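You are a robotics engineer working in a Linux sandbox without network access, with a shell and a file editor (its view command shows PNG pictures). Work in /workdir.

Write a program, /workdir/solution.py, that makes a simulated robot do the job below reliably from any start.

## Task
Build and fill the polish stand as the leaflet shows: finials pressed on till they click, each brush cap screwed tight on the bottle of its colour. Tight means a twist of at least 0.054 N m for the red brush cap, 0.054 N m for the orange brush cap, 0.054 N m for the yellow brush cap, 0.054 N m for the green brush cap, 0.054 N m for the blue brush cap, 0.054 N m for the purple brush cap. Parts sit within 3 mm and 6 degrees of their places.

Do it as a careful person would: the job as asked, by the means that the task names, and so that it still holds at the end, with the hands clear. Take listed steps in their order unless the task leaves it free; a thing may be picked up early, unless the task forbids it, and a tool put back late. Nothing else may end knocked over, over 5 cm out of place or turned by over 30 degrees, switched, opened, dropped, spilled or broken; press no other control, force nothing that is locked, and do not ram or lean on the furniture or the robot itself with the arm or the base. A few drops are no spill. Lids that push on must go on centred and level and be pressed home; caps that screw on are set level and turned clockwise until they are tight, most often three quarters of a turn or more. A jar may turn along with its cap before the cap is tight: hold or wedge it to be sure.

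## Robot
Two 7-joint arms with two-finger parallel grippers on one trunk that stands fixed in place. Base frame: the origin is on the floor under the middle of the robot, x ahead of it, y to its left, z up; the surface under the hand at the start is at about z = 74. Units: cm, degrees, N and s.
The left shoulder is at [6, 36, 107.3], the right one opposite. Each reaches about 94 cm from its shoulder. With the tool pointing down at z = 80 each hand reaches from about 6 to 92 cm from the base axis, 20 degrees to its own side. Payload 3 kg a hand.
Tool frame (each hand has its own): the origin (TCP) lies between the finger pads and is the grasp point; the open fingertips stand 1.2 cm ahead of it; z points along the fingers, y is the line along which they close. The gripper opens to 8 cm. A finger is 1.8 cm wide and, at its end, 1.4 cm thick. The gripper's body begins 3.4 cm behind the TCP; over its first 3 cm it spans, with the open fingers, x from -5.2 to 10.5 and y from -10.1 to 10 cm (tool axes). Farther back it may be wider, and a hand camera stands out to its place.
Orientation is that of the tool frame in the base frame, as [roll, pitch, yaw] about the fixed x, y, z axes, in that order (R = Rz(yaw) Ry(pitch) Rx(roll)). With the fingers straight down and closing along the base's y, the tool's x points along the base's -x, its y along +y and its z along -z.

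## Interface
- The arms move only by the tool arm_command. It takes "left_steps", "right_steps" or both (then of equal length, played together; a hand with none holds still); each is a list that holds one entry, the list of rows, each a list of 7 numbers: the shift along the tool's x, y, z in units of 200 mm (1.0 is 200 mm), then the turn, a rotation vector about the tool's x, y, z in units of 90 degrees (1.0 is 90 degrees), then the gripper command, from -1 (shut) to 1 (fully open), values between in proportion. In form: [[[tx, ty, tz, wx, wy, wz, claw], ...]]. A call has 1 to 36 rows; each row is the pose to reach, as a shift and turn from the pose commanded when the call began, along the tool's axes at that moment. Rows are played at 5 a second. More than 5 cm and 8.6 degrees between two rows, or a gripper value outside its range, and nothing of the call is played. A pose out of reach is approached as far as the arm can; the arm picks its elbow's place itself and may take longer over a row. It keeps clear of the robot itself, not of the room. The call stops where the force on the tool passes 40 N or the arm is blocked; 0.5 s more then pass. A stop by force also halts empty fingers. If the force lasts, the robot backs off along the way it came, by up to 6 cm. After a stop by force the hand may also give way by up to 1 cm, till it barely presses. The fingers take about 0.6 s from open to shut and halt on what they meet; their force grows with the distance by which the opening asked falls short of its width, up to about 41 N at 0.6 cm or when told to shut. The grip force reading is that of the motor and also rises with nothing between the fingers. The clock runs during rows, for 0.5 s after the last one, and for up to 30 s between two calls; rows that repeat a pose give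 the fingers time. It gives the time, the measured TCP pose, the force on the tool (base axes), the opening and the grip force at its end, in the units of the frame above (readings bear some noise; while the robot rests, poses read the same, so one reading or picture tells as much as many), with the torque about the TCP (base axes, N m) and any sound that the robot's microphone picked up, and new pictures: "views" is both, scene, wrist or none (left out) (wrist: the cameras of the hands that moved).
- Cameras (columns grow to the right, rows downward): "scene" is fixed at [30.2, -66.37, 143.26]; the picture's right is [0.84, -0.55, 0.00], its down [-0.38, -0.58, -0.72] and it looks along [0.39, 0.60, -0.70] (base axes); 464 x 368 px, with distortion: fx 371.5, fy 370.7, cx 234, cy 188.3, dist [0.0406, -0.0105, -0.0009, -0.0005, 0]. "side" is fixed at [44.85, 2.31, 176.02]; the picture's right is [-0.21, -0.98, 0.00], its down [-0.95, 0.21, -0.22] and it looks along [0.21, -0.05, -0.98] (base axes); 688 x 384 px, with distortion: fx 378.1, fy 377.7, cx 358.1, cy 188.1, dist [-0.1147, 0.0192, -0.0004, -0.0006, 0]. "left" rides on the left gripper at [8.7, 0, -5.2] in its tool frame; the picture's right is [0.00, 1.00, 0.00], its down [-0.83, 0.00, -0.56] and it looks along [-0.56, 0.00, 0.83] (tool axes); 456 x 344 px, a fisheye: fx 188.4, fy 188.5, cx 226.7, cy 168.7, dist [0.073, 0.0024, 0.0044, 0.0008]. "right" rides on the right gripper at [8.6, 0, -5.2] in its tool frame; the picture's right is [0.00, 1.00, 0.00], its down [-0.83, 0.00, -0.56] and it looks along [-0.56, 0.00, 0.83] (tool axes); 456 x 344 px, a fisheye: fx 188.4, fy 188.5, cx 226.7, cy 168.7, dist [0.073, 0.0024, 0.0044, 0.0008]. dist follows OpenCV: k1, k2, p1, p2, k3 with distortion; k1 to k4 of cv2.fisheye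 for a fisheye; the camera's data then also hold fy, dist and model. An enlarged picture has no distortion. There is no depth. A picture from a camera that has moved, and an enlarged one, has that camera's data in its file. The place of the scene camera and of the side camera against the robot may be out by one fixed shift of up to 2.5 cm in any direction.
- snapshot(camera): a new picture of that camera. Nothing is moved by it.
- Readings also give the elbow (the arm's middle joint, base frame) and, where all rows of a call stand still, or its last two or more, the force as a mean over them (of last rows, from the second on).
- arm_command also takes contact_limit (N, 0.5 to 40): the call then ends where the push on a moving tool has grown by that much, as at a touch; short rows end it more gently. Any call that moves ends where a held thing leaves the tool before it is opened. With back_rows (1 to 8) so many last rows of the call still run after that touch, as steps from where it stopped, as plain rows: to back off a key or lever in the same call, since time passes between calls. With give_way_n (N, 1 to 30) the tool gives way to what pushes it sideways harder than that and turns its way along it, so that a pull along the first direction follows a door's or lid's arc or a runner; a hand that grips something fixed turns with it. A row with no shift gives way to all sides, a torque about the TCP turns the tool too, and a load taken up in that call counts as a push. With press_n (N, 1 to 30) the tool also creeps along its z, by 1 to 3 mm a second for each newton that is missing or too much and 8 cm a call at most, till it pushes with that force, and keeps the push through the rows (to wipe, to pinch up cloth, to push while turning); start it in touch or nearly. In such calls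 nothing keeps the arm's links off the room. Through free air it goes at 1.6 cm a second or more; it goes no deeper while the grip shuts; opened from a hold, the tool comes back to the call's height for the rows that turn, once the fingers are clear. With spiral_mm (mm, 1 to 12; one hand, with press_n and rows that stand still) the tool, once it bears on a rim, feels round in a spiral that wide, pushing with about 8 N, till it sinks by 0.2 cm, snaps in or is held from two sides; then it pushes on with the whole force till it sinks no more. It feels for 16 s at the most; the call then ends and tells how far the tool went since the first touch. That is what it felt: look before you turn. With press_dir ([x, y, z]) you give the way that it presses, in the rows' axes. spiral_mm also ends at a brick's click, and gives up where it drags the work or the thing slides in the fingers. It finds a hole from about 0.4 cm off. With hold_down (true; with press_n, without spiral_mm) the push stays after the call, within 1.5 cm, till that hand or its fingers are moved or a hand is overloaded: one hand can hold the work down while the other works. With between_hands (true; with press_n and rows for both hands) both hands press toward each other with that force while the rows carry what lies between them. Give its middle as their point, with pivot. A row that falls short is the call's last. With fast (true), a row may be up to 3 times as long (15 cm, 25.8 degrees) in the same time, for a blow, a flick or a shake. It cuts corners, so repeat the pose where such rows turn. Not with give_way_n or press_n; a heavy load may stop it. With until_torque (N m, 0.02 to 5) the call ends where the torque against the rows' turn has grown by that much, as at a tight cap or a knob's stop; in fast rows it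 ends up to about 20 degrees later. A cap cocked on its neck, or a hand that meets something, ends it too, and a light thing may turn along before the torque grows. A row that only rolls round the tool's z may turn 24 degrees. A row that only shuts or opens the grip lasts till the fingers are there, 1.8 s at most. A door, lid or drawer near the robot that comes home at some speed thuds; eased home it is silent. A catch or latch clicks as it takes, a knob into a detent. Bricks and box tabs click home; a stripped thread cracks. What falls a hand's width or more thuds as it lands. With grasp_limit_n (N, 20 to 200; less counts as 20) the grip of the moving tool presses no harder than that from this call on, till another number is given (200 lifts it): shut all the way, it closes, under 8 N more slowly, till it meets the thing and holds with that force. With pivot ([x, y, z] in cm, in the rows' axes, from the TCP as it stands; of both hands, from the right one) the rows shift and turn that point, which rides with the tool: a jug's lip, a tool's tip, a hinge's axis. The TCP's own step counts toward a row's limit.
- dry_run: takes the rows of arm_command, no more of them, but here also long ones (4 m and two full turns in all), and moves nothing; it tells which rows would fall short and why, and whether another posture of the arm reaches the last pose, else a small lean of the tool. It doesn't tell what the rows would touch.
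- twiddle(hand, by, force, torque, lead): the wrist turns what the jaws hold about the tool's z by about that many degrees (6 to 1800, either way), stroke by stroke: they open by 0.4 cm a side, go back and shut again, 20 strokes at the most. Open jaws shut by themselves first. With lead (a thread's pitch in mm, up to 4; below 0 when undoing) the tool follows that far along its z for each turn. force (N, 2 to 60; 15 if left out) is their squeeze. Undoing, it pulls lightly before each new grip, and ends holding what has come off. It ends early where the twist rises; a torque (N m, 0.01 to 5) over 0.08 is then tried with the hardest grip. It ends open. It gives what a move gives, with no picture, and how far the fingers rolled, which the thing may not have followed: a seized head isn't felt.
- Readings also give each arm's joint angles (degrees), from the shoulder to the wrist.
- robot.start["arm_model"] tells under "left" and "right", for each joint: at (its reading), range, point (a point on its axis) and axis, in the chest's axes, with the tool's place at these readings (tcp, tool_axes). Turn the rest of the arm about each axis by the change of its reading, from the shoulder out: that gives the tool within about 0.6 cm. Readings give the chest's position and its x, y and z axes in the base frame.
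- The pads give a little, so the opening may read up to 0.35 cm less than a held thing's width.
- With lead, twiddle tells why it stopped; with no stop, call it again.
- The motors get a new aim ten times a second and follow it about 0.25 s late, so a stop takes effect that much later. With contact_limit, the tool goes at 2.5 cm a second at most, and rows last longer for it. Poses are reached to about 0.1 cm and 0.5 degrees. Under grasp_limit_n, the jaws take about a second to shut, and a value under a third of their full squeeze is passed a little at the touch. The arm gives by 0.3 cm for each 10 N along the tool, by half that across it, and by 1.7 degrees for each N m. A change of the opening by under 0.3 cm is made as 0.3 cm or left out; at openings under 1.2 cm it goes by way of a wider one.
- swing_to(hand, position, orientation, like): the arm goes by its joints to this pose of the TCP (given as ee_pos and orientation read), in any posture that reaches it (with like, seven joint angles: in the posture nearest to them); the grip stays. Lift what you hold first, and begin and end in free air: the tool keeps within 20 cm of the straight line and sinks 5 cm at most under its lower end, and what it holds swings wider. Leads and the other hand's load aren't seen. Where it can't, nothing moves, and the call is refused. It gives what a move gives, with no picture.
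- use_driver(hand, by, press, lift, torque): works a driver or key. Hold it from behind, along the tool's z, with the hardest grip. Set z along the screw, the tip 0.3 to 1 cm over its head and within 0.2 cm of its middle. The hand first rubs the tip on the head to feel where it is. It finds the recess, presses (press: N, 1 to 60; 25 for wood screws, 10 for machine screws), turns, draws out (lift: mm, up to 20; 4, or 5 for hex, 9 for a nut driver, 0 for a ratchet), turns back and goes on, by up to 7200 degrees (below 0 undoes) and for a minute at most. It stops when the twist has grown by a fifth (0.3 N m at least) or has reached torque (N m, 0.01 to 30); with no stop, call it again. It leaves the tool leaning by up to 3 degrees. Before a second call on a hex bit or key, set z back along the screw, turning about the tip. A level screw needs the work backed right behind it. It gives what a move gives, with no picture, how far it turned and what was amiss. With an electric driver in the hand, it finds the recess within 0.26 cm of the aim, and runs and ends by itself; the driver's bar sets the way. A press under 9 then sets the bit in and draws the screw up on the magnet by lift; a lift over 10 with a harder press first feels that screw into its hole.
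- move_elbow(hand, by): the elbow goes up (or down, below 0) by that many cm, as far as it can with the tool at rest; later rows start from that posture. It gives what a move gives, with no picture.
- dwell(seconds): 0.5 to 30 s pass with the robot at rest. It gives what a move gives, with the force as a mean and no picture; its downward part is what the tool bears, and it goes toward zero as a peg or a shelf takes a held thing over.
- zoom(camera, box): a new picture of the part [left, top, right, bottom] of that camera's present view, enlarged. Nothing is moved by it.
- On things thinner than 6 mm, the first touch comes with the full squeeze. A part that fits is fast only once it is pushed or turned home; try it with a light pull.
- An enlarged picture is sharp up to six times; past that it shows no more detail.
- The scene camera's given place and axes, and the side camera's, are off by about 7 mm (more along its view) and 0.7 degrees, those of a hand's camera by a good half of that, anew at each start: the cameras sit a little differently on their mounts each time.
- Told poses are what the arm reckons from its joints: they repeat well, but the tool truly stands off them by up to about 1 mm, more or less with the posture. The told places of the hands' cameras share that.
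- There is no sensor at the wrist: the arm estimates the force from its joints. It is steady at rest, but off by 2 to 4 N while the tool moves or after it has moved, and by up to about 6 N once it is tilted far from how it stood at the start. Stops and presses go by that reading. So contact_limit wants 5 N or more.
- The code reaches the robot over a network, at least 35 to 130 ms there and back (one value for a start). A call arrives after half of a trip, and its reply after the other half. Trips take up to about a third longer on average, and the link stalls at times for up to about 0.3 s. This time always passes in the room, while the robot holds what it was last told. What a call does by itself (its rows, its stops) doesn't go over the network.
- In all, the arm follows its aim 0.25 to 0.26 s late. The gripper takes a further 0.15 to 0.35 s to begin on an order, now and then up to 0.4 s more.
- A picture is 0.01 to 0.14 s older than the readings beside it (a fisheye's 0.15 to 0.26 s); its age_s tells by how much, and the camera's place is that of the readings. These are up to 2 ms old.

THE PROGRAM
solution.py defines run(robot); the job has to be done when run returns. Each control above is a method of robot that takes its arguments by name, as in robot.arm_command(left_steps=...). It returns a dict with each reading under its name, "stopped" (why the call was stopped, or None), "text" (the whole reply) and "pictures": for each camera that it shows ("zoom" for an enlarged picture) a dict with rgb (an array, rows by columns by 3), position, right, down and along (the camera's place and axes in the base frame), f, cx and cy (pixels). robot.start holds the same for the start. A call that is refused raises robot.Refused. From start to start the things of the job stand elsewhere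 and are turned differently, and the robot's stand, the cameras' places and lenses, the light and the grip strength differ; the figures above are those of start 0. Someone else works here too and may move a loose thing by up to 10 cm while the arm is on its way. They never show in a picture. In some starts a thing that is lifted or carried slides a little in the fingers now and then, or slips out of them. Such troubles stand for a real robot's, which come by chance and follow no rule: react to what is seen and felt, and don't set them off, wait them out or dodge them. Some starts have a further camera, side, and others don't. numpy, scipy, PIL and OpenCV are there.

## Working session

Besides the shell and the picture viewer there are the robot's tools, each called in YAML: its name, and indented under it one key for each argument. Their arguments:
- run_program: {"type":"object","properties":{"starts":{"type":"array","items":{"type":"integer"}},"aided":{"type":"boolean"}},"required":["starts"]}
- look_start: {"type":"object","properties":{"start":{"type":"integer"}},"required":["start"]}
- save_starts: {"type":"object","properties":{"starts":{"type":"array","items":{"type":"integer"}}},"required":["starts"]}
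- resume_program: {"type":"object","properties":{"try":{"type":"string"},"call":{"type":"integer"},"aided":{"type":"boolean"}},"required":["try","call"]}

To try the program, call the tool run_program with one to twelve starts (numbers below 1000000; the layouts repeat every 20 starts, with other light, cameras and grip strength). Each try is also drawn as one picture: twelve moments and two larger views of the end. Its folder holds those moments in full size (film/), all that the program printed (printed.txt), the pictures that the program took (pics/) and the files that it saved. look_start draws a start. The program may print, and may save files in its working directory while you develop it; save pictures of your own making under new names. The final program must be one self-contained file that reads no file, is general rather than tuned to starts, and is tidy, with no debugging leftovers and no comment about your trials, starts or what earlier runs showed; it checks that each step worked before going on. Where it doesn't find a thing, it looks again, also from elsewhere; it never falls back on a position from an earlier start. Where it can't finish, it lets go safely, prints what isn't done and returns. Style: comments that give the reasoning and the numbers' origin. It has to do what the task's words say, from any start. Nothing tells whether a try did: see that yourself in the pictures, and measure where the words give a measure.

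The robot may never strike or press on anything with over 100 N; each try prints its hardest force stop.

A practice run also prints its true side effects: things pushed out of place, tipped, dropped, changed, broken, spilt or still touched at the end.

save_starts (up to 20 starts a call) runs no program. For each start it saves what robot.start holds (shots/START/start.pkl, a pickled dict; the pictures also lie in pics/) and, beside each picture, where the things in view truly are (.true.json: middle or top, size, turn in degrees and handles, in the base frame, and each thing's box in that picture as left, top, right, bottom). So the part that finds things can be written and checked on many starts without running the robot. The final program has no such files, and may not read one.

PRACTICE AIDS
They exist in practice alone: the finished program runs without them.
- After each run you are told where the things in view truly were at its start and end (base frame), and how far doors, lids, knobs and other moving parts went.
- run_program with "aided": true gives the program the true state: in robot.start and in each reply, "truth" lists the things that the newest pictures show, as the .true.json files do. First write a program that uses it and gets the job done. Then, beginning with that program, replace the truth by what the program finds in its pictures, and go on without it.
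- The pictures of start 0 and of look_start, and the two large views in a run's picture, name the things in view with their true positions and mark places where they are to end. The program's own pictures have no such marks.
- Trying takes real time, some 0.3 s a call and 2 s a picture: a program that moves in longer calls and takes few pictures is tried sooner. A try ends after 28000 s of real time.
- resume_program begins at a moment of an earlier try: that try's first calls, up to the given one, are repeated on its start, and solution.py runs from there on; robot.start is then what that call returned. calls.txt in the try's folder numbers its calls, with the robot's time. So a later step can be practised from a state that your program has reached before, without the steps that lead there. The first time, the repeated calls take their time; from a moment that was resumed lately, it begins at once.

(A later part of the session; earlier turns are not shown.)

```bash
cd /workdir && ls && wc -l src/*.py && ls dev runs | head -150
```

```text
build.py
dev
mont.py
pics
reach.py
runs
shots
solution.py
src
src_bak_0730
src_bak_0840
src_bak_0950
src_old1
start0
tr.py
v
   70 src/a_geometry.py
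  155 src/b_shapes.py
  104 src/c_parts.py
  159 src/d_vision.py
  202 src/e_search.py
  294 src/f_arm.py
   98 src/g_plan.py
  275 src/h_scene.py
  342 src/i_job.py
  186 src/j_steps.py
 1885 total
dev:
base0.py
cal.pkl
cases.pkl
col.pkl
e1.py
e2.py
e3.py
e4.py
e5.py
full.py
hook.py
ik.py
inhand.py
lf.py
lf2.py
lfcases.pkl
lg.sh
m1.py
m2.py
m3.py
m4.py
meas.py
mkcases.py
mkscenes.py
off.py
planall.py
pv.py
q.pkl
q2.pkl
q3.pkl
resurvey.py
rp.py
scenes.pkl
signmc.py
signtip.py
stat.py
sub.py
t1.py
t2.py
t3.py
t4.py
t5.py
t6.py
t7.py
tcases.py
tcases2.py
u1.py
u2.py
u3.py
u4.py
vcase.py
x1.py
x10.py
x11.py
x12.py
x2.py
x3.py
x4.py
x5.py
x6.py
x7.py
x8.py
x9.py
y1.py

runs:
002_start2
003_start2
004_start2
005_start2
006_start2
007_start2
008_start20
008_start21
009_start40
009_start41
009_start42
009_start43
009_start44
009_start45
009_start46
009_start47
009_start48
009_start49
010_start50
010_start51
010_start52
010_start53
010_start54
010_start55
010_start56
010_start57
010_start58
010_start59
011_start2
011_start41
012_start2
013_start2
013_start41
014_start2
014_start41
015_start2
015_start41
016_start41
017_start41
018_start41
019_start41
020_start41
021_start41
022_start41
023_start41
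024_start41
025_start41
026_start41
027_start40
027_start48
027_start50
027_start53
028_start48
029_start60
029_start68
029_start70
030_start88
030_start90
031_start50
031_start53
031_start60
032_start41
032_start48
032_start49
032_start50
032_start56
032_start57
033_start100
033_start101
033_start102
033_start103
033_start104
033_start105
033_start106
033_start107
033_start108
033_start109
033_start110
033_start111
034_start104
035_start104
036_start102
037_start112
```

```bash
cd /workdir && cat src/a_geometry.py src/b_shapes.py src/c_parts.py
```

```text
import collections
import contextlib
import functools
import heapq
import itertools
import math
import types

import cv2
import numpy as np
from numpy.linalg import inv
from scipy.spatial.transform import Rotation

# ----------------------------------------------------------------------------------------------
# Poses are 4 x 4 matrices; lengths are in cm and angles in degrees throughout.
# ----------------------------------------------------------------------------------------------

TABLE = 74.0  # height of the table top, from the task sheet
X, Y, Z = np.eye(3)


def pose(position=(0, 0, 0), rotation=np.eye(3)):
    T = np.eye(4)
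    T[:3, :3], T[:3, 3] = rotation, position
    return T


def shift(x=0.0, y=0.0, z=0.0):
    return pose((x, y, z))


def turn(vector):
    """A turn given as a rotation vector."""
    return pose(rotation=Rotation.from_rotvec(vector, degrees=True).as_matrix())


def turn_of(T):
    """The rotation vector of a pose."""
    return Rotation.from_matrix(T[:3, :3]).as_rotvec(degrees=True)


def apply(T, points):
    return points @ T[:3, :3].T + T[:3, 3]


def screw(step):
    """A small shift (three numbers) and turn (three more) as a pose."""
    return pose(step[:3]) @ turn(step[3:])


def unit(v):
    return v / (np.linalg.norm(v, axis=-1, keepdims=True) + 1e-12)


def norm(v):
    return float(np.linalg.norm(v))


def wrap(angle):
    return (angle + 180) % 360 - 180


def spread(low, high, step):
    """Evenly spaced values from low to high, about one step apart."""
    return np.linspace(low, high, max(2, round((high - low) / step) + 1))


def grid(*axes):
    return np.stack(np.meshgrid(*axes, indexing="ij"), -1).reshape(-1, len(axes))


# ----------------------------------------------------------------------------------------------
# Shapes. One model per kind of thing serves for finding it, measuring it and keeping clear of it.
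# ----------------------------------------------------------------------------------------------

# A solid is the room between five pairs of planes, which makes a box or an eight-sided prism.
FACES = np.array([X, Y, Z, unit(X + Y), unit(X - Y)])


class Shape:
    """Geometry in the thing's own frame: z up from its underside, x along its length.

    turns lists the turns about z that leave it looking the same; step is the spacing of the
    points that stand for its surface.
    """

    def __init__(self, turns=(0,), step=1.0):
        self.turns, self.step = turns, step
        self.centres, self.halves = np.zeros((0, 3)), np.zeros((0, 5))
        self.edges = np.zeros((0, 16))  # point, tangent, two normals, rounding, two weights, solid
        self.limbs = np.zeros((0, 8))  # axis x, y, radius, z, normal r, normal z, side, solid
        self.skin = np.zeros((0, 7))  # point, normal, solid
        self.painted = []  # the solids that have the thing's own colour

    def solid(self, centre, half, is_round=False):
        corner = half[0] if is_round else (half[0] + half[1]) / math.sqrt(2)
        self.centres = np.vstack([self.centres, centre])
        self.halves = np.vstack([self.halves, [*half, corner, corner]])
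        return self

    def _rows(self, *columns):
        count = max(len(c) for c in columns if np.ndim(c) == 2)
        columns += (len(self.centres) - 1,)
        return np.hstack([np.broadcast_to(c, (count, np.size(c) if np.ndim(c) < 2 else c.shape[1]))
                          for c in columns])

    def edge(self, points, tangent, first, second, rounding=0.0, weights=(1, 0.3)):
        """An edge between faces with these normals. Seen as an outline it is sharp; seen as a
        crease between two lit faces it is soft, hence a weight for either case."""
        core = points - rounding * (first + second)
        self.edges = np.vstack([self.edges, self._rows(core, tangent, first, second, rounding, weights)])

    def line(self, start, end, first, second, rounding=0.0, weights=(1, 0.3)):
        start, end = np.array(start, float), np.array(end, float)
        length = norm(end - start)
        inset = min(0.3, length / 4) / length  # corners are rounded, so stay off them
        along = spread(inset, 1 - inset, 0.6 * self.step / length)[:, None]
        self.edge(start + along * (end - start), unit(end - start), first, second, rounding, weights)

    def frame(self, x, y, z, hx, hy, face=Z, outward=1, rounding=0.0, weights=(1, 0.3)):
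        """The rim of a rectangle: of a block, or with outward = -1 of a hole."""
        for side, along, reach, half in ((X, Y, hx, hy), (Y, X, hy, hx)):
            for sign in (-1, 1):
                middle = np.array([x, y, z]) + sign * reach * side
                self.line(middle - half * along, middle + half * along, face, outward * sign * side,
                          rounding, weights)

    def ring(self, x, y, z, radius, face=Z, outward=1, rounding=0.0, weights=(1, 0.3)):
        """The rim of a circle; without a face it is a painted band."""
        angle = np.radians(np.arange(0, 360, 15))
        out = np.c_[np.cos(angle), np.sin(angle), 0 * angle]
        self.edge([x, y, z] + radius * out, np.cross(Z, out), out if face is None else face,
                  outward * out, rounding, weights)

    def box(self, hx, hy, bottom, top, rounding=0.1, painted=True, foot=0.3):
        half, centre = np.array([hx, hy, (top - bottom) / 2]), np.array([0, 0, (top + bottom) / 2])
        self.solid(centre, half)
        self.painted += [len(self.centres) - 1] * painted
        self.frame(0, 0, top, hx, hy, Z, 1, rounding)
        self.frame(0, 0, bottom, hx, hy, -Z, 1, rounding, (foot, 0.3))  # shadow blurs the foot
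        for sx, sy in itertools.product((-1, 1), repeat=2):
            self.line((sx * hx, sy * hy, bottom), (sx * hx, sy * hy, top), sx * X, sy * Y, rounding)
        for axis, sign in itertools.product(range(3), (-1, 1)):
            inner = np.maximum(half - 0.25, half / 2)
            spans = [[sign * half[k]] if k == axis else spread(-inner[k], inner[k], self.step)
                     for k in range(3)]
            self.skin = np.vstack([self.skin, self._rows(centre + grid(*spans), sign * FACES[axis])])
        return self

    def lathe(self, x, y, profile, rounding=0.0, painted=True, foot=0.3):
        """A round body with this profile of (radius, height), from the bottom up."""
        (low_r, bottom), (top_r, top) = profile[0], profile[-1]
        widest = max(r for r, _ in profile)
        self.solid((x, y, (top + bottom) / 2), (widest, widest, (top - bottom) / 2), True)
        self.painted += [len(self.centres) - 1] * painted
        angle = np.radians(np.arange(0, 360, 30))
        out = np.c_[np.cos(angle), np.sin(angle), 0 * angle]
        for (r0, z0), (r1, z1) in zip(profile, profile[1:]):
            nr, nz = unit(np.array([z1 - z0, r0 - r1]))
            for f in spread(0.12, 0.88, 0.3 / (z1 - z0)):
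                r, z = r0 + f * (r1 - r0), z0 + f * (z1 - z0)
                self.limbs = np.vstack([self.limbs, self._rows(x, y, r, z, nr, nz, np.array([[-1], [1]]))])
                self.skin = np.vstack([self.skin, self._rows([x, y, z] + r * out, nr * out + nz * Z)])
        self.skin = np.vstack([self.skin, self._rows([x, y, top] + 0.6 * top_r * out, Z)])
        self.ring(x, y, top, top_r, Z, 1, rounding)
        self.ring(x, y, bottom, low_r, -Z, 1, 0.0, (foot, 0.3))
        return self

    def bare(self, where):
        """Marks the surface points of holes, labels and print, where the colour is not to be seen."""
        self.skin[where(*self.skin[:, :3].T), 6] = -1
        return self

    def outline(self, eye):
        """The edges that face an eye: points, tangents, outward normals (zero for creases),
        weights and the solid of each."""
        core, tangent, first, second = np.split(self.edges[:, :12], 4, axis=1)
        rounding, as_outline, as_crease, solid = self.edges[:, 12:].T
        sight = unit(eye - core)
        lit_first, lit_second = (first * sight).sum(1) > 0.02, (second * sight).sum(1) > 0.02
        crease = (lit_first & lit_second)[:, None]
        middle, across = unit(first + second), unit(np.cross(tangent, sight))
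        across *= np.sign((across * middle).sum(1))[:, None]
        points = core + rounding[:, None] * np.where(crease, middle, across)
        weight = np.where(crease[:, 0], as_crease, as_outline) * (lit_first | lit_second)

        # The outline of a round body runs where its normal is square to the line of sight.
        x, y, radius, z, nr, nz, side, limb_solid = self.limbs.T
        cosine = (radius - nz * (eye[2] - z) / nr) / (np.hypot(eye[0] - x, eye[1] - y) + 1e-9)
        angle = np.arctan2(eye[1] - y, eye[0] - x) + side * np.arccos(np.clip(cosine, -1, 1))
        out = np.c_[np.cos(angle), np.sin(angle), 0 * angle]
        nr, nz = nr[:, None], nz[:, None]
        result = (np.vstack([points, np.c_[x, y, z] + radius[:, None] * out]),
                  np.vstack([tangent, nr * Z - nz * out]),
                  np.vstack([across * ~crease, nr * out + nz * Z]),
                  np.r_[weight, abs(cosine) < 0.95], np.r_[solid, limb_solid].astype(int))
        return [column[result[3] > 0] for column in result]

    def distances(self, points):
        """How far each point lies outside the shape (a little short beside corners)."""
        offsets = abs((points @ FACES.T)[:, None] - self.centres @ FACES.T)
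        return (offsets - self.halves).max(2).min(1)

    def cloud(self):
        """Points all over the surface, the edges among them."""
        edges = self.edges[:, :3] + self.edges[:, 12:13] * (self.edges[:, 6:9] + self.edges[:, 9:12])
        return np.vstack([edges, self.skin[:, :3]])

    def corners(self):
        signs = grid((-1, 1), (-1, 1), (-1, 1))
        return self.centres[:, None] + signs * self.halves[:, None, :3]

    def hides(self, eye, points, own_solid=None, grow=0.06):
        """Which points it covers from the eye. The last 0.4 cm of each line of sight are left out,
        so that a thing does not hide what merely stands on it."""
        sight = points - eye
        sight = (sight - 0.4 * unit(sight)) @ FACES.T + 1e-9
        start = (self.centres - eye) @ FACES.T
        one, other = ((start + s * (self.halves + grow)) / sight[:, None] for s in (-1, 1))
        enter, leave = np.minimum(one, other).max(2), np.maximum(one, other).min(2)
        hit = (enter < leave) & (enter < 1) & (enter > 0)
        if own_solid is not None:
            hit[np.arange(len(points)), own_solid] = False
        return hit.any(1)


# The parts' sizes were measured in enlarged pictures from the hand cameras, the depths of holes by
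# touch. In the slab's frame x points to the right and y to the back, as the leaflet draws it.
SLAB_HEIGHT, RISER_HEIGHT, BAR_HEIGHT = 2.2, 3.4, 1.4
POST_X, POST_Y, POST_TOP = 9.8, 1.2, 8.0  # the tall posts
PIN_Y, PIN_TOP = -5.0, 3.9  # the short pins in front of them
SLOT_Y, SLOT_DEPTH = 6.2, 1.6
WELL_PITCH, WELL_HALF = 6.0, 1.37
FINIAL_HEIGHT, NECK_TOP, CAP_HEIGHT, STEM = 1.82, 4.7, 3.57, 2.8
RACK_HEIGHT, RACK_PITCH = 3.4, 4.2
SIGN_HALF, SIGN_HEIGHT, HOLDER_HEIGHT, HOLDER_FLOOR = 7.0, 16.5, 2.95, 0.4
ROUND = tuple(range(0, 360, 15))
LONG, SMALL = ("riser", "bar", "sign"), ("finial", "bottle", "cap")


def slab_shape():
    shape = Shape((0,), 1.5).box(11.8, 8.0, 0, SLAB_HEIGHT)
    shape.frame(0, SLOT_Y, SLAB_HEIGHT, SIGN_HALF + 0.06, 0.25, Z, -1, 0.0, (1, 0))
    for x, (y, top) in itertools.product((-POST_X, POST_X), ((POST_Y, POST_TOP), (PIN_Y, PIN_TOP))):
        shape.lathe(x, y, [(0.4, SLAB_HEIGHT), (0.4, top - 0.32), (0.29, top - 0.02)], painted=False)
    return shape


def beam_shape(height, wells):
    """The riser or a well bar: a block with a hole for a post near each end."""
    shape = Shape((0, 180), 1.0).box(11.19, 2.29, 0, height, 0.09)
    for x in (-POST_X, POST_X):
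        shape.ring(x, 0, height, 0.46, Z, -1, 0.05, (0.5, 0.3))
    for well in wells:
        shape.frame(well, 0, height, WELL_HALF, WELL_HALF, Z, -1, 0.05)
        shape.bare(lambda x, y, z: (abs(x - well) < WELL_HALF + 0.2) & (abs(y) < WELL_HALF + 0.2))
    return shape


def bottle_shape():
    """A square body on a narrower foot, with a label on each side and an open neck."""
    half, shoulder = 1.31, 3.62
    shape = Shape((0, 90, 180, 270), 0.5).box(half, half, 0, shoulder, 0.27, foot=0)
    shape.frame(0, 0, 0.14, 1.29, 1.29, -Z, 1, 0.03, (0.5, 0.3))
    for out in (X, Y, -X, -Y):
        left, right = (half * out + side * np.cross(Z, out) for side in (-0.9, 0.9))
        label = [left + 1.92 * Z, right + 1.92 * Z, right + 3.03 * Z, left + 3.03 * Z]
        for k in range(4):
            shape.line(label[k - 1], label[k], out, out, 0.0, (0, 1))
    shape.bare(lambda x, y, z: (abs(z - 2.5) < 0.75) | (np.hypot(x, y) < 0.8))
    shape.lathe(0, 0, [(0.615, shoulder), (0.615, NECK_TOP)], painted=False)
    shape.ring(0, 0, NECK_TOP, 0.378, Z, -1, 0.0, (1, 0.7))
    return shape


def cap_shape(with_stem):
    """A brush cap; its frame lies at the rim, so the stem reaches below 0."""
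    shape = Shape(ROUND, 0.5).lathe(0, 0, [(0.9, 0), (0.85, CAP_HEIGHT)], 0.11)
    shape.ring(0, 0, 0.42, 0.9, None, weights=(0, 0.4))
    if with_stem:
        stem = [(0.08, -STEM), (0.2, -2.3), (0.19, -1.6), (0.16, -1.5), (0.16, 0)]
        shape.lathe(0, 0, stem, painted=False, foot=0.5)
        shape.ring(0, 0, -1.55, 0.16, None, weights=(0, 0.5))  # where the black brush begins
    return shape


SHAPES = dict(
    slab=slab_shape(),
    riser=beam_shape(RISER_HEIGHT, ()),
    bar=beam_shape(BAR_HEIGHT, (-WELL_PITCH, 0, WELL_PITCH)),
    finial=Shape(ROUND, 0.4).lathe(0, 0, [(0.8, 0), (0.8, 1.34), (0.5, FINIAL_HEIGHT)]),
    bottle=bottle_shape(),
    cap=cap_shape(True),
    knob=cap_shape(False),  # what shows of a cap in the rack
    rack=Shape((0, 180)).box(12.7, 2.2, 0, RACK_HEIGHT, 0.03),
    sign=Shape().box(SIGN_HALF, 0.2, 0, SIGN_HEIGHT, 0.03, foot=1),
    board=Shape((0, 180)).box(SIGN_HALF, 0.2, 0, SIGN_HEIGHT + HOLDER_FLOOR - HOLDER_HEIGHT, 0.03, foot=1),
    holder=Shape((0, 180)).box(8.0, 2.5, 0, HOLDER_HEIGHT, 0.03),  # board is what shows of the sign in it
    leaflet=Shape((0,), 1.5).box(21.0, 0.05, 0, 29.7, 0.0, foot=1).bare(lambda x, y, z: (abs(x) < 20) & (z > 1)))


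@functools.cache
def hand_shape(gap):
    """The hand in the tool frame: sizes from the task sheet, the fingers' taper from pictures."""
    shape = Shape()
    blocks = [(-2.4, 2.4, -10.1, 10.1, -6.0, -3.4), (-2.9, 2.9, -10.1, 10.1, -11.0, -6.0),  # body
              (-5.2, -2.0, -1.4, 1.4, -8.3, -4.6),  # cable block
              (7.3, 10.8, -1.3, 1.3, -8.4, -5.0), (2.0, 8.0, -1.3, 1.3, -10.3, -7.0)]  # camera, stalk
    for side in (-1, 1):
        for half, inner, outer, back, front in ((0.9, 0, 1.45, -0.75, 1.2), (1.1, 0.2, 2.0, -1.6, -0.75),
                                                (1.15, 0.3, 2.6, -3.4, -1.6)):
            blocks.append((-half, half, *sorted(side * (gap / 2 + y) for y in (inner, outer)), back, front))
    for block in np.reshape(blocks, (-1, 3, 2)):
        shape.solid(block.mean(1), (block[:, 1] - block[:, 0]) / 2)
    return shape.solid((0, 0, -19.0), (5.0, 5.0, 8.0), True)  # wrist


class Thing:
    """Something on the table. Its pose T is None while its place is not known."""

    def __init__(self, kind, colour, name=None, T=None):
        self.kind, self.colour, self.name, self.T = kind, colour, name or kind, T
        self.shape = SHAPES[kind]
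        self.base = None  # the thing that it sits on or in
        self.tried = collections.Counter()  # how often each grasp has been used on it

    def corners(self, T=None):
        return apply(self.T if T is None else T, self.shape.corners().reshape(-1, 3))
```

```bash
cd /workdir && cat src/d_vision.py src/e_search.py
```

```text
# ----------------------------------------------------------------------------------------------
# Pictures and measuring.
# ----------------------------------------------------------------------------------------------

GAMMA = 2.2  # pictures are blurred in linear light, so edges are unbiased only there


def camera_pose(picture):
    axes = np.c_[picture["right"], picture["down"], picture["along"]]
    return pose(picture["position"], Rotation.from_matrix(axes).as_matrix())


class View:
    """An enlarged picture from a hand's camera, which is a plain pinhole picture.

    The true camera pose is sag @ told @ eye.error: the arm's own error in this posture, the pose
    that the robot tells, and the error of the camera's mount.
    """

    def __init__(self, picture, eye, gap):
        self.eye, self.told, self.sag = eye, camera_pose(picture), np.eye(4)
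        self.focal, self.centre = picture["f"], np.array([picture["cx"], picture["cy"]]) - 0.5
        self.image = cv2.GaussianBlur((picture["rgb"].astype(np.float32) / 255) ** GAMMA, (0, 0), 0.8)
        self.size = np.array(self.image.shape[1::-1])
        self.hand = hand_shape(gap)
        self.maps = {}

    @property
    def camera(self):
        return self.sag @ self.told @ self.eye.error

    @property
    def tool(self):
        return self.sag @ self.told @ inv(self.eye.mount)

    def project(self, points):
        local = apply(inv(self.camera), points)
        return local[..., :2] / np.maximum(local[..., 2:], 1e-3) * self.focal + self.centre

    def inside(self, pixels, border=5):
        return ((pixels > border) & (pixels < self.size - 1 - border)).all(-1)

    def unhidden(self, points, things, owner=None, solids=None):
        """Which points lie in the picture with neither a thing nor the fingers in front."""
        eye = self.camera[:3, 3]
        seen = self.inside(self.project(points))
        local = inv(self.tool)
        seen[seen] = ~self.hand.hides(apply(local, eye), apply(local, points[seen]), grow=0.15)
        for thing in things:
            if seen.any():
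                local = inv(thing.T)
                seen[seen] = ~thing.shape.hides(apply(local, eye), apply(local, points[seen]),
                                                solids[seen] if thing is owner else None)
        return seen

    def edges(self, thing, things):
        """The thing's edges that should show: points, tangents and weights."""
        points, tangents, _, weights, solids = thing.shape.outline(apply(inv(thing.T), self.camera[:3, 3]))
        points, tangents = apply(thing.T, points), tangents @ thing.T[:3, :3].T
        seen = self.unhidden(points, things, thing, solids)
        return points[seen], tangents[seen], weights[seen]

    def match(self, points, tangents, reach):
        """Looks across each edge, up to reach pixels, for the step in colour that it makes.
        Gives the direction of the search, how far off the step lies and how distinct it is."""
        pixels = self.project(points)
        along = unit(self.project(points + 0.01 * tangents) - pixels)
        across = np.c_[-along[:, 1], along[:, 0]]
        offsets = np.arange(-reach - 1.5, reach + 1.6, 0.5)
        profile = 0
        for k in (-3, -1.5, 0, 1.5, 3):  # the mean along the edge evens out the grain
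            at = (pixels[:, None] + across[:, None] * offsets[:, None] + k * along[:, None]).astype(np.float32)
            profile += cv2.remap(self.image, at, None, cv2.INTER_LINEAR, borderMode=cv2.BORDER_REPLICATE) / 5
        profile *= 255 / GAMMA * (profile.mean(1, keepdims=True) + 0.003) ** (1 / GAMMA - 1)
        steps, offsets = np.linalg.norm(profile[:, 4:] - profile[:, :-4], axis=2), offsets[3:-3]
        before, here, after = steps[:, :-2], steps[:, 1:-1], steps[:, 2:]
        peaks = (here >= before) & (here > after) & (here > 4)  # smaller steps are grain
        merit = peaks * np.sqrt(here) * np.exp(-(offsets / reach) ** 2)
        best = np.arange(len(points)), merit.argmax(1)
        a, b, c = before[best], here[best], after[best]
        offset = offsets[best[1]] + 0.25 * (a - c) / np.minimum(a - 2 * b + c, -1e-6)
        found = merit[best] > 0
        return across, np.where(found, offset, 0), found * np.minimum(b / 15, 1)


class Freedom:
    """A way in which a fit may move things or cameras: along and about the axes of a frame, each
    with the spread that is expected beforehand (0 holds it still)."""

    def __init__(self, frame, spreads, things=(), views=(), eye=None):
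        self.frame, self.spreads = frame, np.array(spreads, float)
        self.things, self.views, self.eye = things, views, eye
        self.total = np.zeros(6)

    def slopes(self, view, thing, points, gradient):
        """How the edges' offsets in this picture change with the six moves, or None."""
        frame, sign = self.frame, (thing in self.things) - (view in self.views)
        if view.eye is self.eye:
            frame, sign = view.camera, -1
        if not sign:
            return None
        gradient = gradient @ frame[:3, :3]
        return sign * np.c_[gradient, np.radians(np.cross(apply(inv(frame), points), gradient))]

    def move(self, step):
        self.total += step
        motion = self.frame @ screw(step) @ inv(self.frame)
        for thing in self.things:
            thing.T = motion @ thing.T
        for view in self.views:
            view.sag = motion @ view.sag
        if self.eye:
            self.eye.error = self.eye.error @ screw(step)


def fit(views, subjects, things, freedoms, reaches=(0.4, 0.25, 0.15, 0.08, 0.05)):
    """Moves the freedoms till the subjects' edges lie on the steps in the pictures (Gauss-Newton
    with outliers damped). Each round searches within one of the reaches, in cm at the edge.
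    Gives for each subject the share of its edges that were found and how many should show."""
    spreads = np.concatenate([f.spreads for f in freedoms]) + 1e-6
    for reach in reaches:
        rows, offsets, weights, widths = [], [], [], []
        support = {thing: np.zeros(2) for thing in subjects}
        for view, thing in itertools.product(views, subjects):
            points, tangents, weight = view.edges(thing, things)
            if not len(points):
                continue
            camera = view.camera
            local = apply(inv(camera), points)
            scale = view.focal / local[:, 2:]
            width = float(np.clip(reach * np.median(scale), 2, 40))
            across, offset, distinct = view.match(points, tangents, width)
            gradient = np.c_[across, -(across * local[:, :2] / local[:, 2:]).sum(1)] * scale @ camera[:3, :3].T
            slopes = (f.slopes(view, thing, points, gradient) for f in freedoms)
            rows.append(np.hstack([np.zeros((len(points), 6)) if s is None else s for s in slopes]))
            offsets.append(offset)
            # An edge is good to half a pixel, and the models to about 0.02 cm.
            weights.append(weight * distinct / (0.5 ** 2 + (0.02 * scale[:, 0]) ** 2))
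            widths.append(np.full(len(points), 0.3 * width))
            support[thing] += (weight * (distinct > 0) * (abs(offset) < 0.6 * width)).sum(), weight.sum()
        if not rows:
            break
        J, offsets, weights, widths = np.vstack(rows), *map(np.concatenate, (offsets, weights, widths))
        so_far, step = np.concatenate([f.total for f in freedoms]), np.zeros(len(spreads))
        for _ in range(6):
            damped = weights / (1 + ((J @ step - offsets) / widths) ** 2)
            step = np.linalg.solve(J.T @ (J * damped[:, None]) + np.diag(spreads ** -2),
                                   J.T @ (damped * offsets) - so_far / spreads ** 2)
        for freedom, part in zip(freedoms, step.reshape(-1, 6)):
            freedom.move(part)
    return {thing: (found / max(count, 1e-6), count) for thing, (found, count) in support.items()}


def share_found(support):
    """The share of all the edges of a fit's subjects that were found."""
    shares, counts = np.array(list(support.values())).T
    return shares @ counts / (counts.sum() + 1e-6)


# ----------------------------------------------------------------------------------------------
# Finding things by their colour.
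# ----------------------------------------------------------------------------------------------

# Colours are judged against the table's, which takes out each camera's cast and exposure. Gloss
# and blur only pull a colour toward the table's, so its hue holds: (hue, tolerance, least strength).
HUES = dict(red=(20, 18, 0.11), orange=(52, 13, 0.12), yellow=(87, 15, 0.11), brass=(79, 19, 0.085),
            green=(178, 32, 0.07), blue=(260, 11, 0.17), purple=(287, 15, 0.11), white=(246, 22, 0.055))


PRESENT = 0.65  # evidence for a thing in its place is 0.7 to 0.95; for a look-alike it stays under this


def ramp(value, middle, width):
    return np.clip((value - middle) / width + 0.5, 0, 1)


def colour_map(view, colour):
    """How much each pixel looks like this colour, from 0 to 1."""
    if colour not in view.maps:
        red, green, blue = cv2.split((cv2.GaussianBlur(view.image, (0, 0), 1) / view.eye.table) ** (1 / GAMMA))
        total = red + green + blue + 0.05
        redness, warmth, light = (red - green) / total, ((red + green) / 2 - blue) / total, np.log(total / 3)
        strength, hue = np.hypot(redness, warmth), np.degrees(np.arctan2(warmth, redness))
        dull = ramp(-strength, -0.17, 0.04)
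        if colour == "black":
            like = dull * ramp(-light, 0.45, 0.2) * ramp(-redness, -0.012, 0.016) * ramp(-warmth - light / 25, 0.04, 0.03)
        elif colour == "brown":
            like = ramp(-strength, -0.11, 0.04) * ramp(-light, 0.35, 0.2) * ramp(redness - 0.3 * warmth, 0.015, 0.016)
        else:
            middle, tolerance, least = HUES[colour]
            like = ramp(-abs(wrap(hue - middle)), -tolerance, 6) * ramp(strength, least, 0.04)
            if colour == "white":
                like *= dull * ramp(light, -0.6, 0.2)
        view.maps[colour] = like.astype(np.float32)
    return view.maps[colour]


def open_ground(view, thing, things):
    """The pixels in which to look for a thing: not the fingers, nor what has colours like its own."""
    mask = np.ones(view.size[::-1], np.float32)
    hulls = list(apply(view.tool, view.hand.corners()))
    for other in things:
        golden = {thing.colour, other.colour} == {"brass", "yellow"}
        if other is not thing and (other.colour == thing.colour or golden or other.kind in ("leaflet", "sign")):
            hulls += list(apply(other.T, other.shape.corners()))
        elif other.kind == "slab" and thing.colour in ("brass", "yellow"):
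            hulls += list(apply(other.T, other.shape.corners()[1:]))
    for hull in hulls:
        if apply(inv(view.camera), hull)[:, 2].min() > 0.5:
            cv2.fillConvexPoly(mask, cv2.convexHull(view.project(hull).round().astype(np.int32)), 0)
    return mask


def thin(points, count):
    return points[np.unique(np.linspace(0, len(points) - 1, count).astype(int))] if len(points) else points


def likeness(view, thing, mask, T, shifts):
    """For each shift of pose T: how much of the thing's colour lies within its outline, less how
    much lies just outside. A pose that is mostly out of sight counts for less."""
    shape, eye = thing.shape, apply(inv(T), view.camera[:3, 3])
    skin = shape.skin[np.isin(shape.skin[:, 6], shape.painted)]
    skin = skin[(unit(eye - skin[:, :3]) * skin[:, 3:6]).sum(1) > 0.25, :3]
    points, _, outward, _, solids = shape.outline(eye)
    halo = (points + 0.6 * shape.step * outward)[np.isin(solids, shape.painted) & outward.any(1)]
    means = []
    for sample in (skin, halo):
        if not len(sample):
            return np.zeros(len(shifts))
        pixels = view.project(apply(T, thin(sample, 60)) + shifts[:, None]).astype(np.float32)
        seen = cv2.remap(mask, pixels, None, cv2.INTER_NEAREST)
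        like = cv2.remap(colour_map(view, thing.colour), pixels, None, cv2.INTER_LINEAR)
        means.append(((like * seen).sum(1) / (seen.sum(1) + 1e-6), seen.mean(1)))
    (inner, inner_seen), (outer, outer_seen) = means
    enough = 0.25 if thing.kind == "leaflet" else 0.65  # no one picture holds the whole leaflet
    return (inner - outer) * np.minimum(np.minimum(inner_seen, outer_seen) / enough, 1)


def sweep(view, thing, mask, T, frame, reach, step, angles):
    """The best of the poses that T takes when shifted in the frame's x-y plane and turned about
    the frame's z: its likeness and the pose."""
    shifts = grid(spread(-reach, reach, step), spread(-reach, reach, step), [0]) @ frame[:3, :3].T
    best = (-1.0, T)
    for angle in angles:
        turned = frame @ turn(angle * Z) @ inv(frame) @ T
        scores = likeness(view, thing, mask, turned, shifts)
        if scores.max() > best[0]:
            best = (scores.max(), pose(shifts[scores.argmax()]) @ turned)
    return best


def coloured(view, thing, things):
    """The share of the thing's surface that shows its colour, and the share that is in sight."""
    skin = thing.shape.skin[np.isin(thing.shape.skin[:, 6], thing.shape.painted)]
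    eye = apply(inv(thing.T), view.camera[:3, 3])
    skin = skin[(unit(eye - skin[:, :3]) * skin[:, 3:6]).sum(1) > 0.25]
    points = apply(thing.T, skin[:, :3])
    seen = view.unhidden(points, things, thing, skin[:, 6].astype(int))
    if not seen.any():
        return 0.0, 0.0
    columns, rows = view.project(points[seen]).round().astype(int).T
    return colour_map(view, thing.colour)[rows, columns].mean(), seen.mean()


def on_table(thing, reach=0.5, angle=3.0, also=()):
    """The freedom of a thing that rests on something: it may slide and turn."""
    is_round = thing.shape.turns == ROUND and thing.T[2, 2] > 0.9
    return Freedom(pose(thing.T[:3, 3]), (reach, reach, 0, 0, 0, 0 if is_round else angle), [thing, *also])


def glimpses(view, thing, things, rests, area):
    """The poses that suit a thing's colour best in one picture, each with its likeness. rests are
    the poses, at x = y = 0, in which it may lie, each with the turns to try; area is (x from, x to,
    y from, y to)."""
    mask, step = open_ground(view, thing, things), thing.shape.step
    like = colour_map(view, thing.colour) * mask
    middle = thing.shape.centres[0] / (4 if thing.kind == "leaflet" else 1)
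    block = 10 * step
    probe = grid(*[spread(-block / 2, block / 2, step)] * 2, [0])
    results = []
    for rest, angles in rests:
        found = []
        for x, y in grid(spread(*area[:2], block), spread(*area[2:], block)):
            # Most blocks hold none of the colour and need no closer look.
            pixels = view.project(apply(shift(x, y) @ rest, middle) + probe[None]).astype(np.float32)
            if cv2.remap(like, pixels, None, cv2.INTER_NEAREST).sum() > 2:
                found.append(sweep(view, thing, mask, shift(x, y) @ rest, shift(x, y), 0.6 * block, step, angles))
        fine = (angles[1] - angles[0]) / 3 * np.arange(-2, 3) if len(angles) > 1 else [0]
        kept = []
        for score, T in sorted(found, key=lambda f: -f[0]):
            fresh = all(norm(T[:3, 3] - U[:3, 3]) > 3 * step for U in kept)
            if score > 0.3 and len(kept) < 3 and fresh and T[0, 3] < area[1]:  # beyond that is the wall
                kept.append(T)
                results.append(sweep(view, thing, mask, T, pose(T[:3, 3]), step, step / 4, fine))
    return results


def weigh(views, thing, things, starts, freedom=on_table, reaches=(0.4, 0.3, 0.2, 0.12)):
    """Fits a thing to the pictures from each of these poses. Gives the best evidence, which is the
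    mean of the shares of its edges and of its colour that show, and the pose that has it. Where
    too little of it is in sight to tell, the evidence is 0."""
    best = (0.0, starts[0])
    for T in starts:
        trial = Thing(thing.kind, thing.colour, T=T)
        company = [other for other in things if other is not thing] + [trial]
        support, _ = fit(views, [trial], company, [freedom(trial)], reaches)[trial]
        share, sight = np.array([coloured(view, trial, company) for view in views]).T
        if sight.max() > (0.1 if thing.kind == "leaflet" else 0.3):
            evidence = (support + (share * sight).sum() / sight.sum()) / 2
            if evidence > best[0] + 0.01:  # among equals the earlier start is the likelier
                best = (evidence, trial.T)
    return best


def near(thing, T):
    """Starts for a fit round a pose. The long edges of a long thing fit anywhere along it, and
    the leaflet's print blurs its colour so much that it may be half its length off."""
    reach = 21 if thing.kind == "leaflet" else 1.4 if thing.shape.halves[0, 0] > 5 else 0
    return [T @ shift(x) for x in sorted(np.arange(-reach, reach + 0.1, 0.7), key=abs)]


def search(views, thing, things, rests, area, freedom=on_table):
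    """Looks for a thing in some pictures. Gives its pose, or None."""
    others = [other for other in things if other is not thing]
    candidates = [glimpse for view in views for glimpse in glimpses(view, thing, others, rests, area)]
    best, best_pose = 0, None
    for score, T in sorted(candidates, key=lambda c: -c[0])[:8]:
        evidence, T = weigh(views, thing, others, [T], freedom)
        if evidence > PRESENT and evidence + score / 3 > best:
            best, best_pose = evidence + score / 3, T
    return None if best_pose is None else weigh(views, thing, others, near(thing, best_pose), freedom)[1]


def slid_to(views, thing, things, tool, grip):
    """The pose of a held thing that has slid or swung between the pads, or None if it has not.

    Only edges count here, since colours are all gloss from so near. Nearly all edges of a true
    pose are found, and nearly half of a false one by chance, so a missing edge tells about three
    times as much as a found one.
    """
    down = -unit(tool[2, :3] * (1, 0, 1))  # the way that its weight draws it along the pads

    def fitted(slide, reaches=(0.25, 0.18, 0.12, 0.08)):
        aside, drop, swing = slide
        T = tool @ pose(aside * np.cross(Y, down) + drop * down) @ turn(swing * Y) @ grip
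        trial = Thing(thing.kind, thing.colour, T=T)
        company = [other for other in things if other is not thing] + [trial]
        between_pads = Freedom(tool, (0.3, 0.05, 0.3, 0.4, 4, 0.4), [trial])
        share, count = fit(views, [trial], company, [between_pads], reaches)[trial]
        way = norm((inv(tool) @ trial.T @ inv(grip))[:3, 3])  # among equals the shorter slide is the likelier
        return count * (4 * share - 3) - 5 * way, share, count, trial.T

    still, share, count, _ = fitted((0, 0, 0), (0.1, 0.08))
    note("in hand", share, count)
    if share > 0.9:
        return None
    slides = grid(spread(-1, 1, 0.5), spread(-0.5, 2.5, 0.5), (0, -4, 4, -9, 9))
    best, share, _, T = max(map(fitted, slides), key=lambda result: result[0])
    note("slid?", still, best, share, vec(inv(tool) @ T @ inv(grip)))
    return T if share > 0.75 and best > still + 6 + 0.2 * count else None
```

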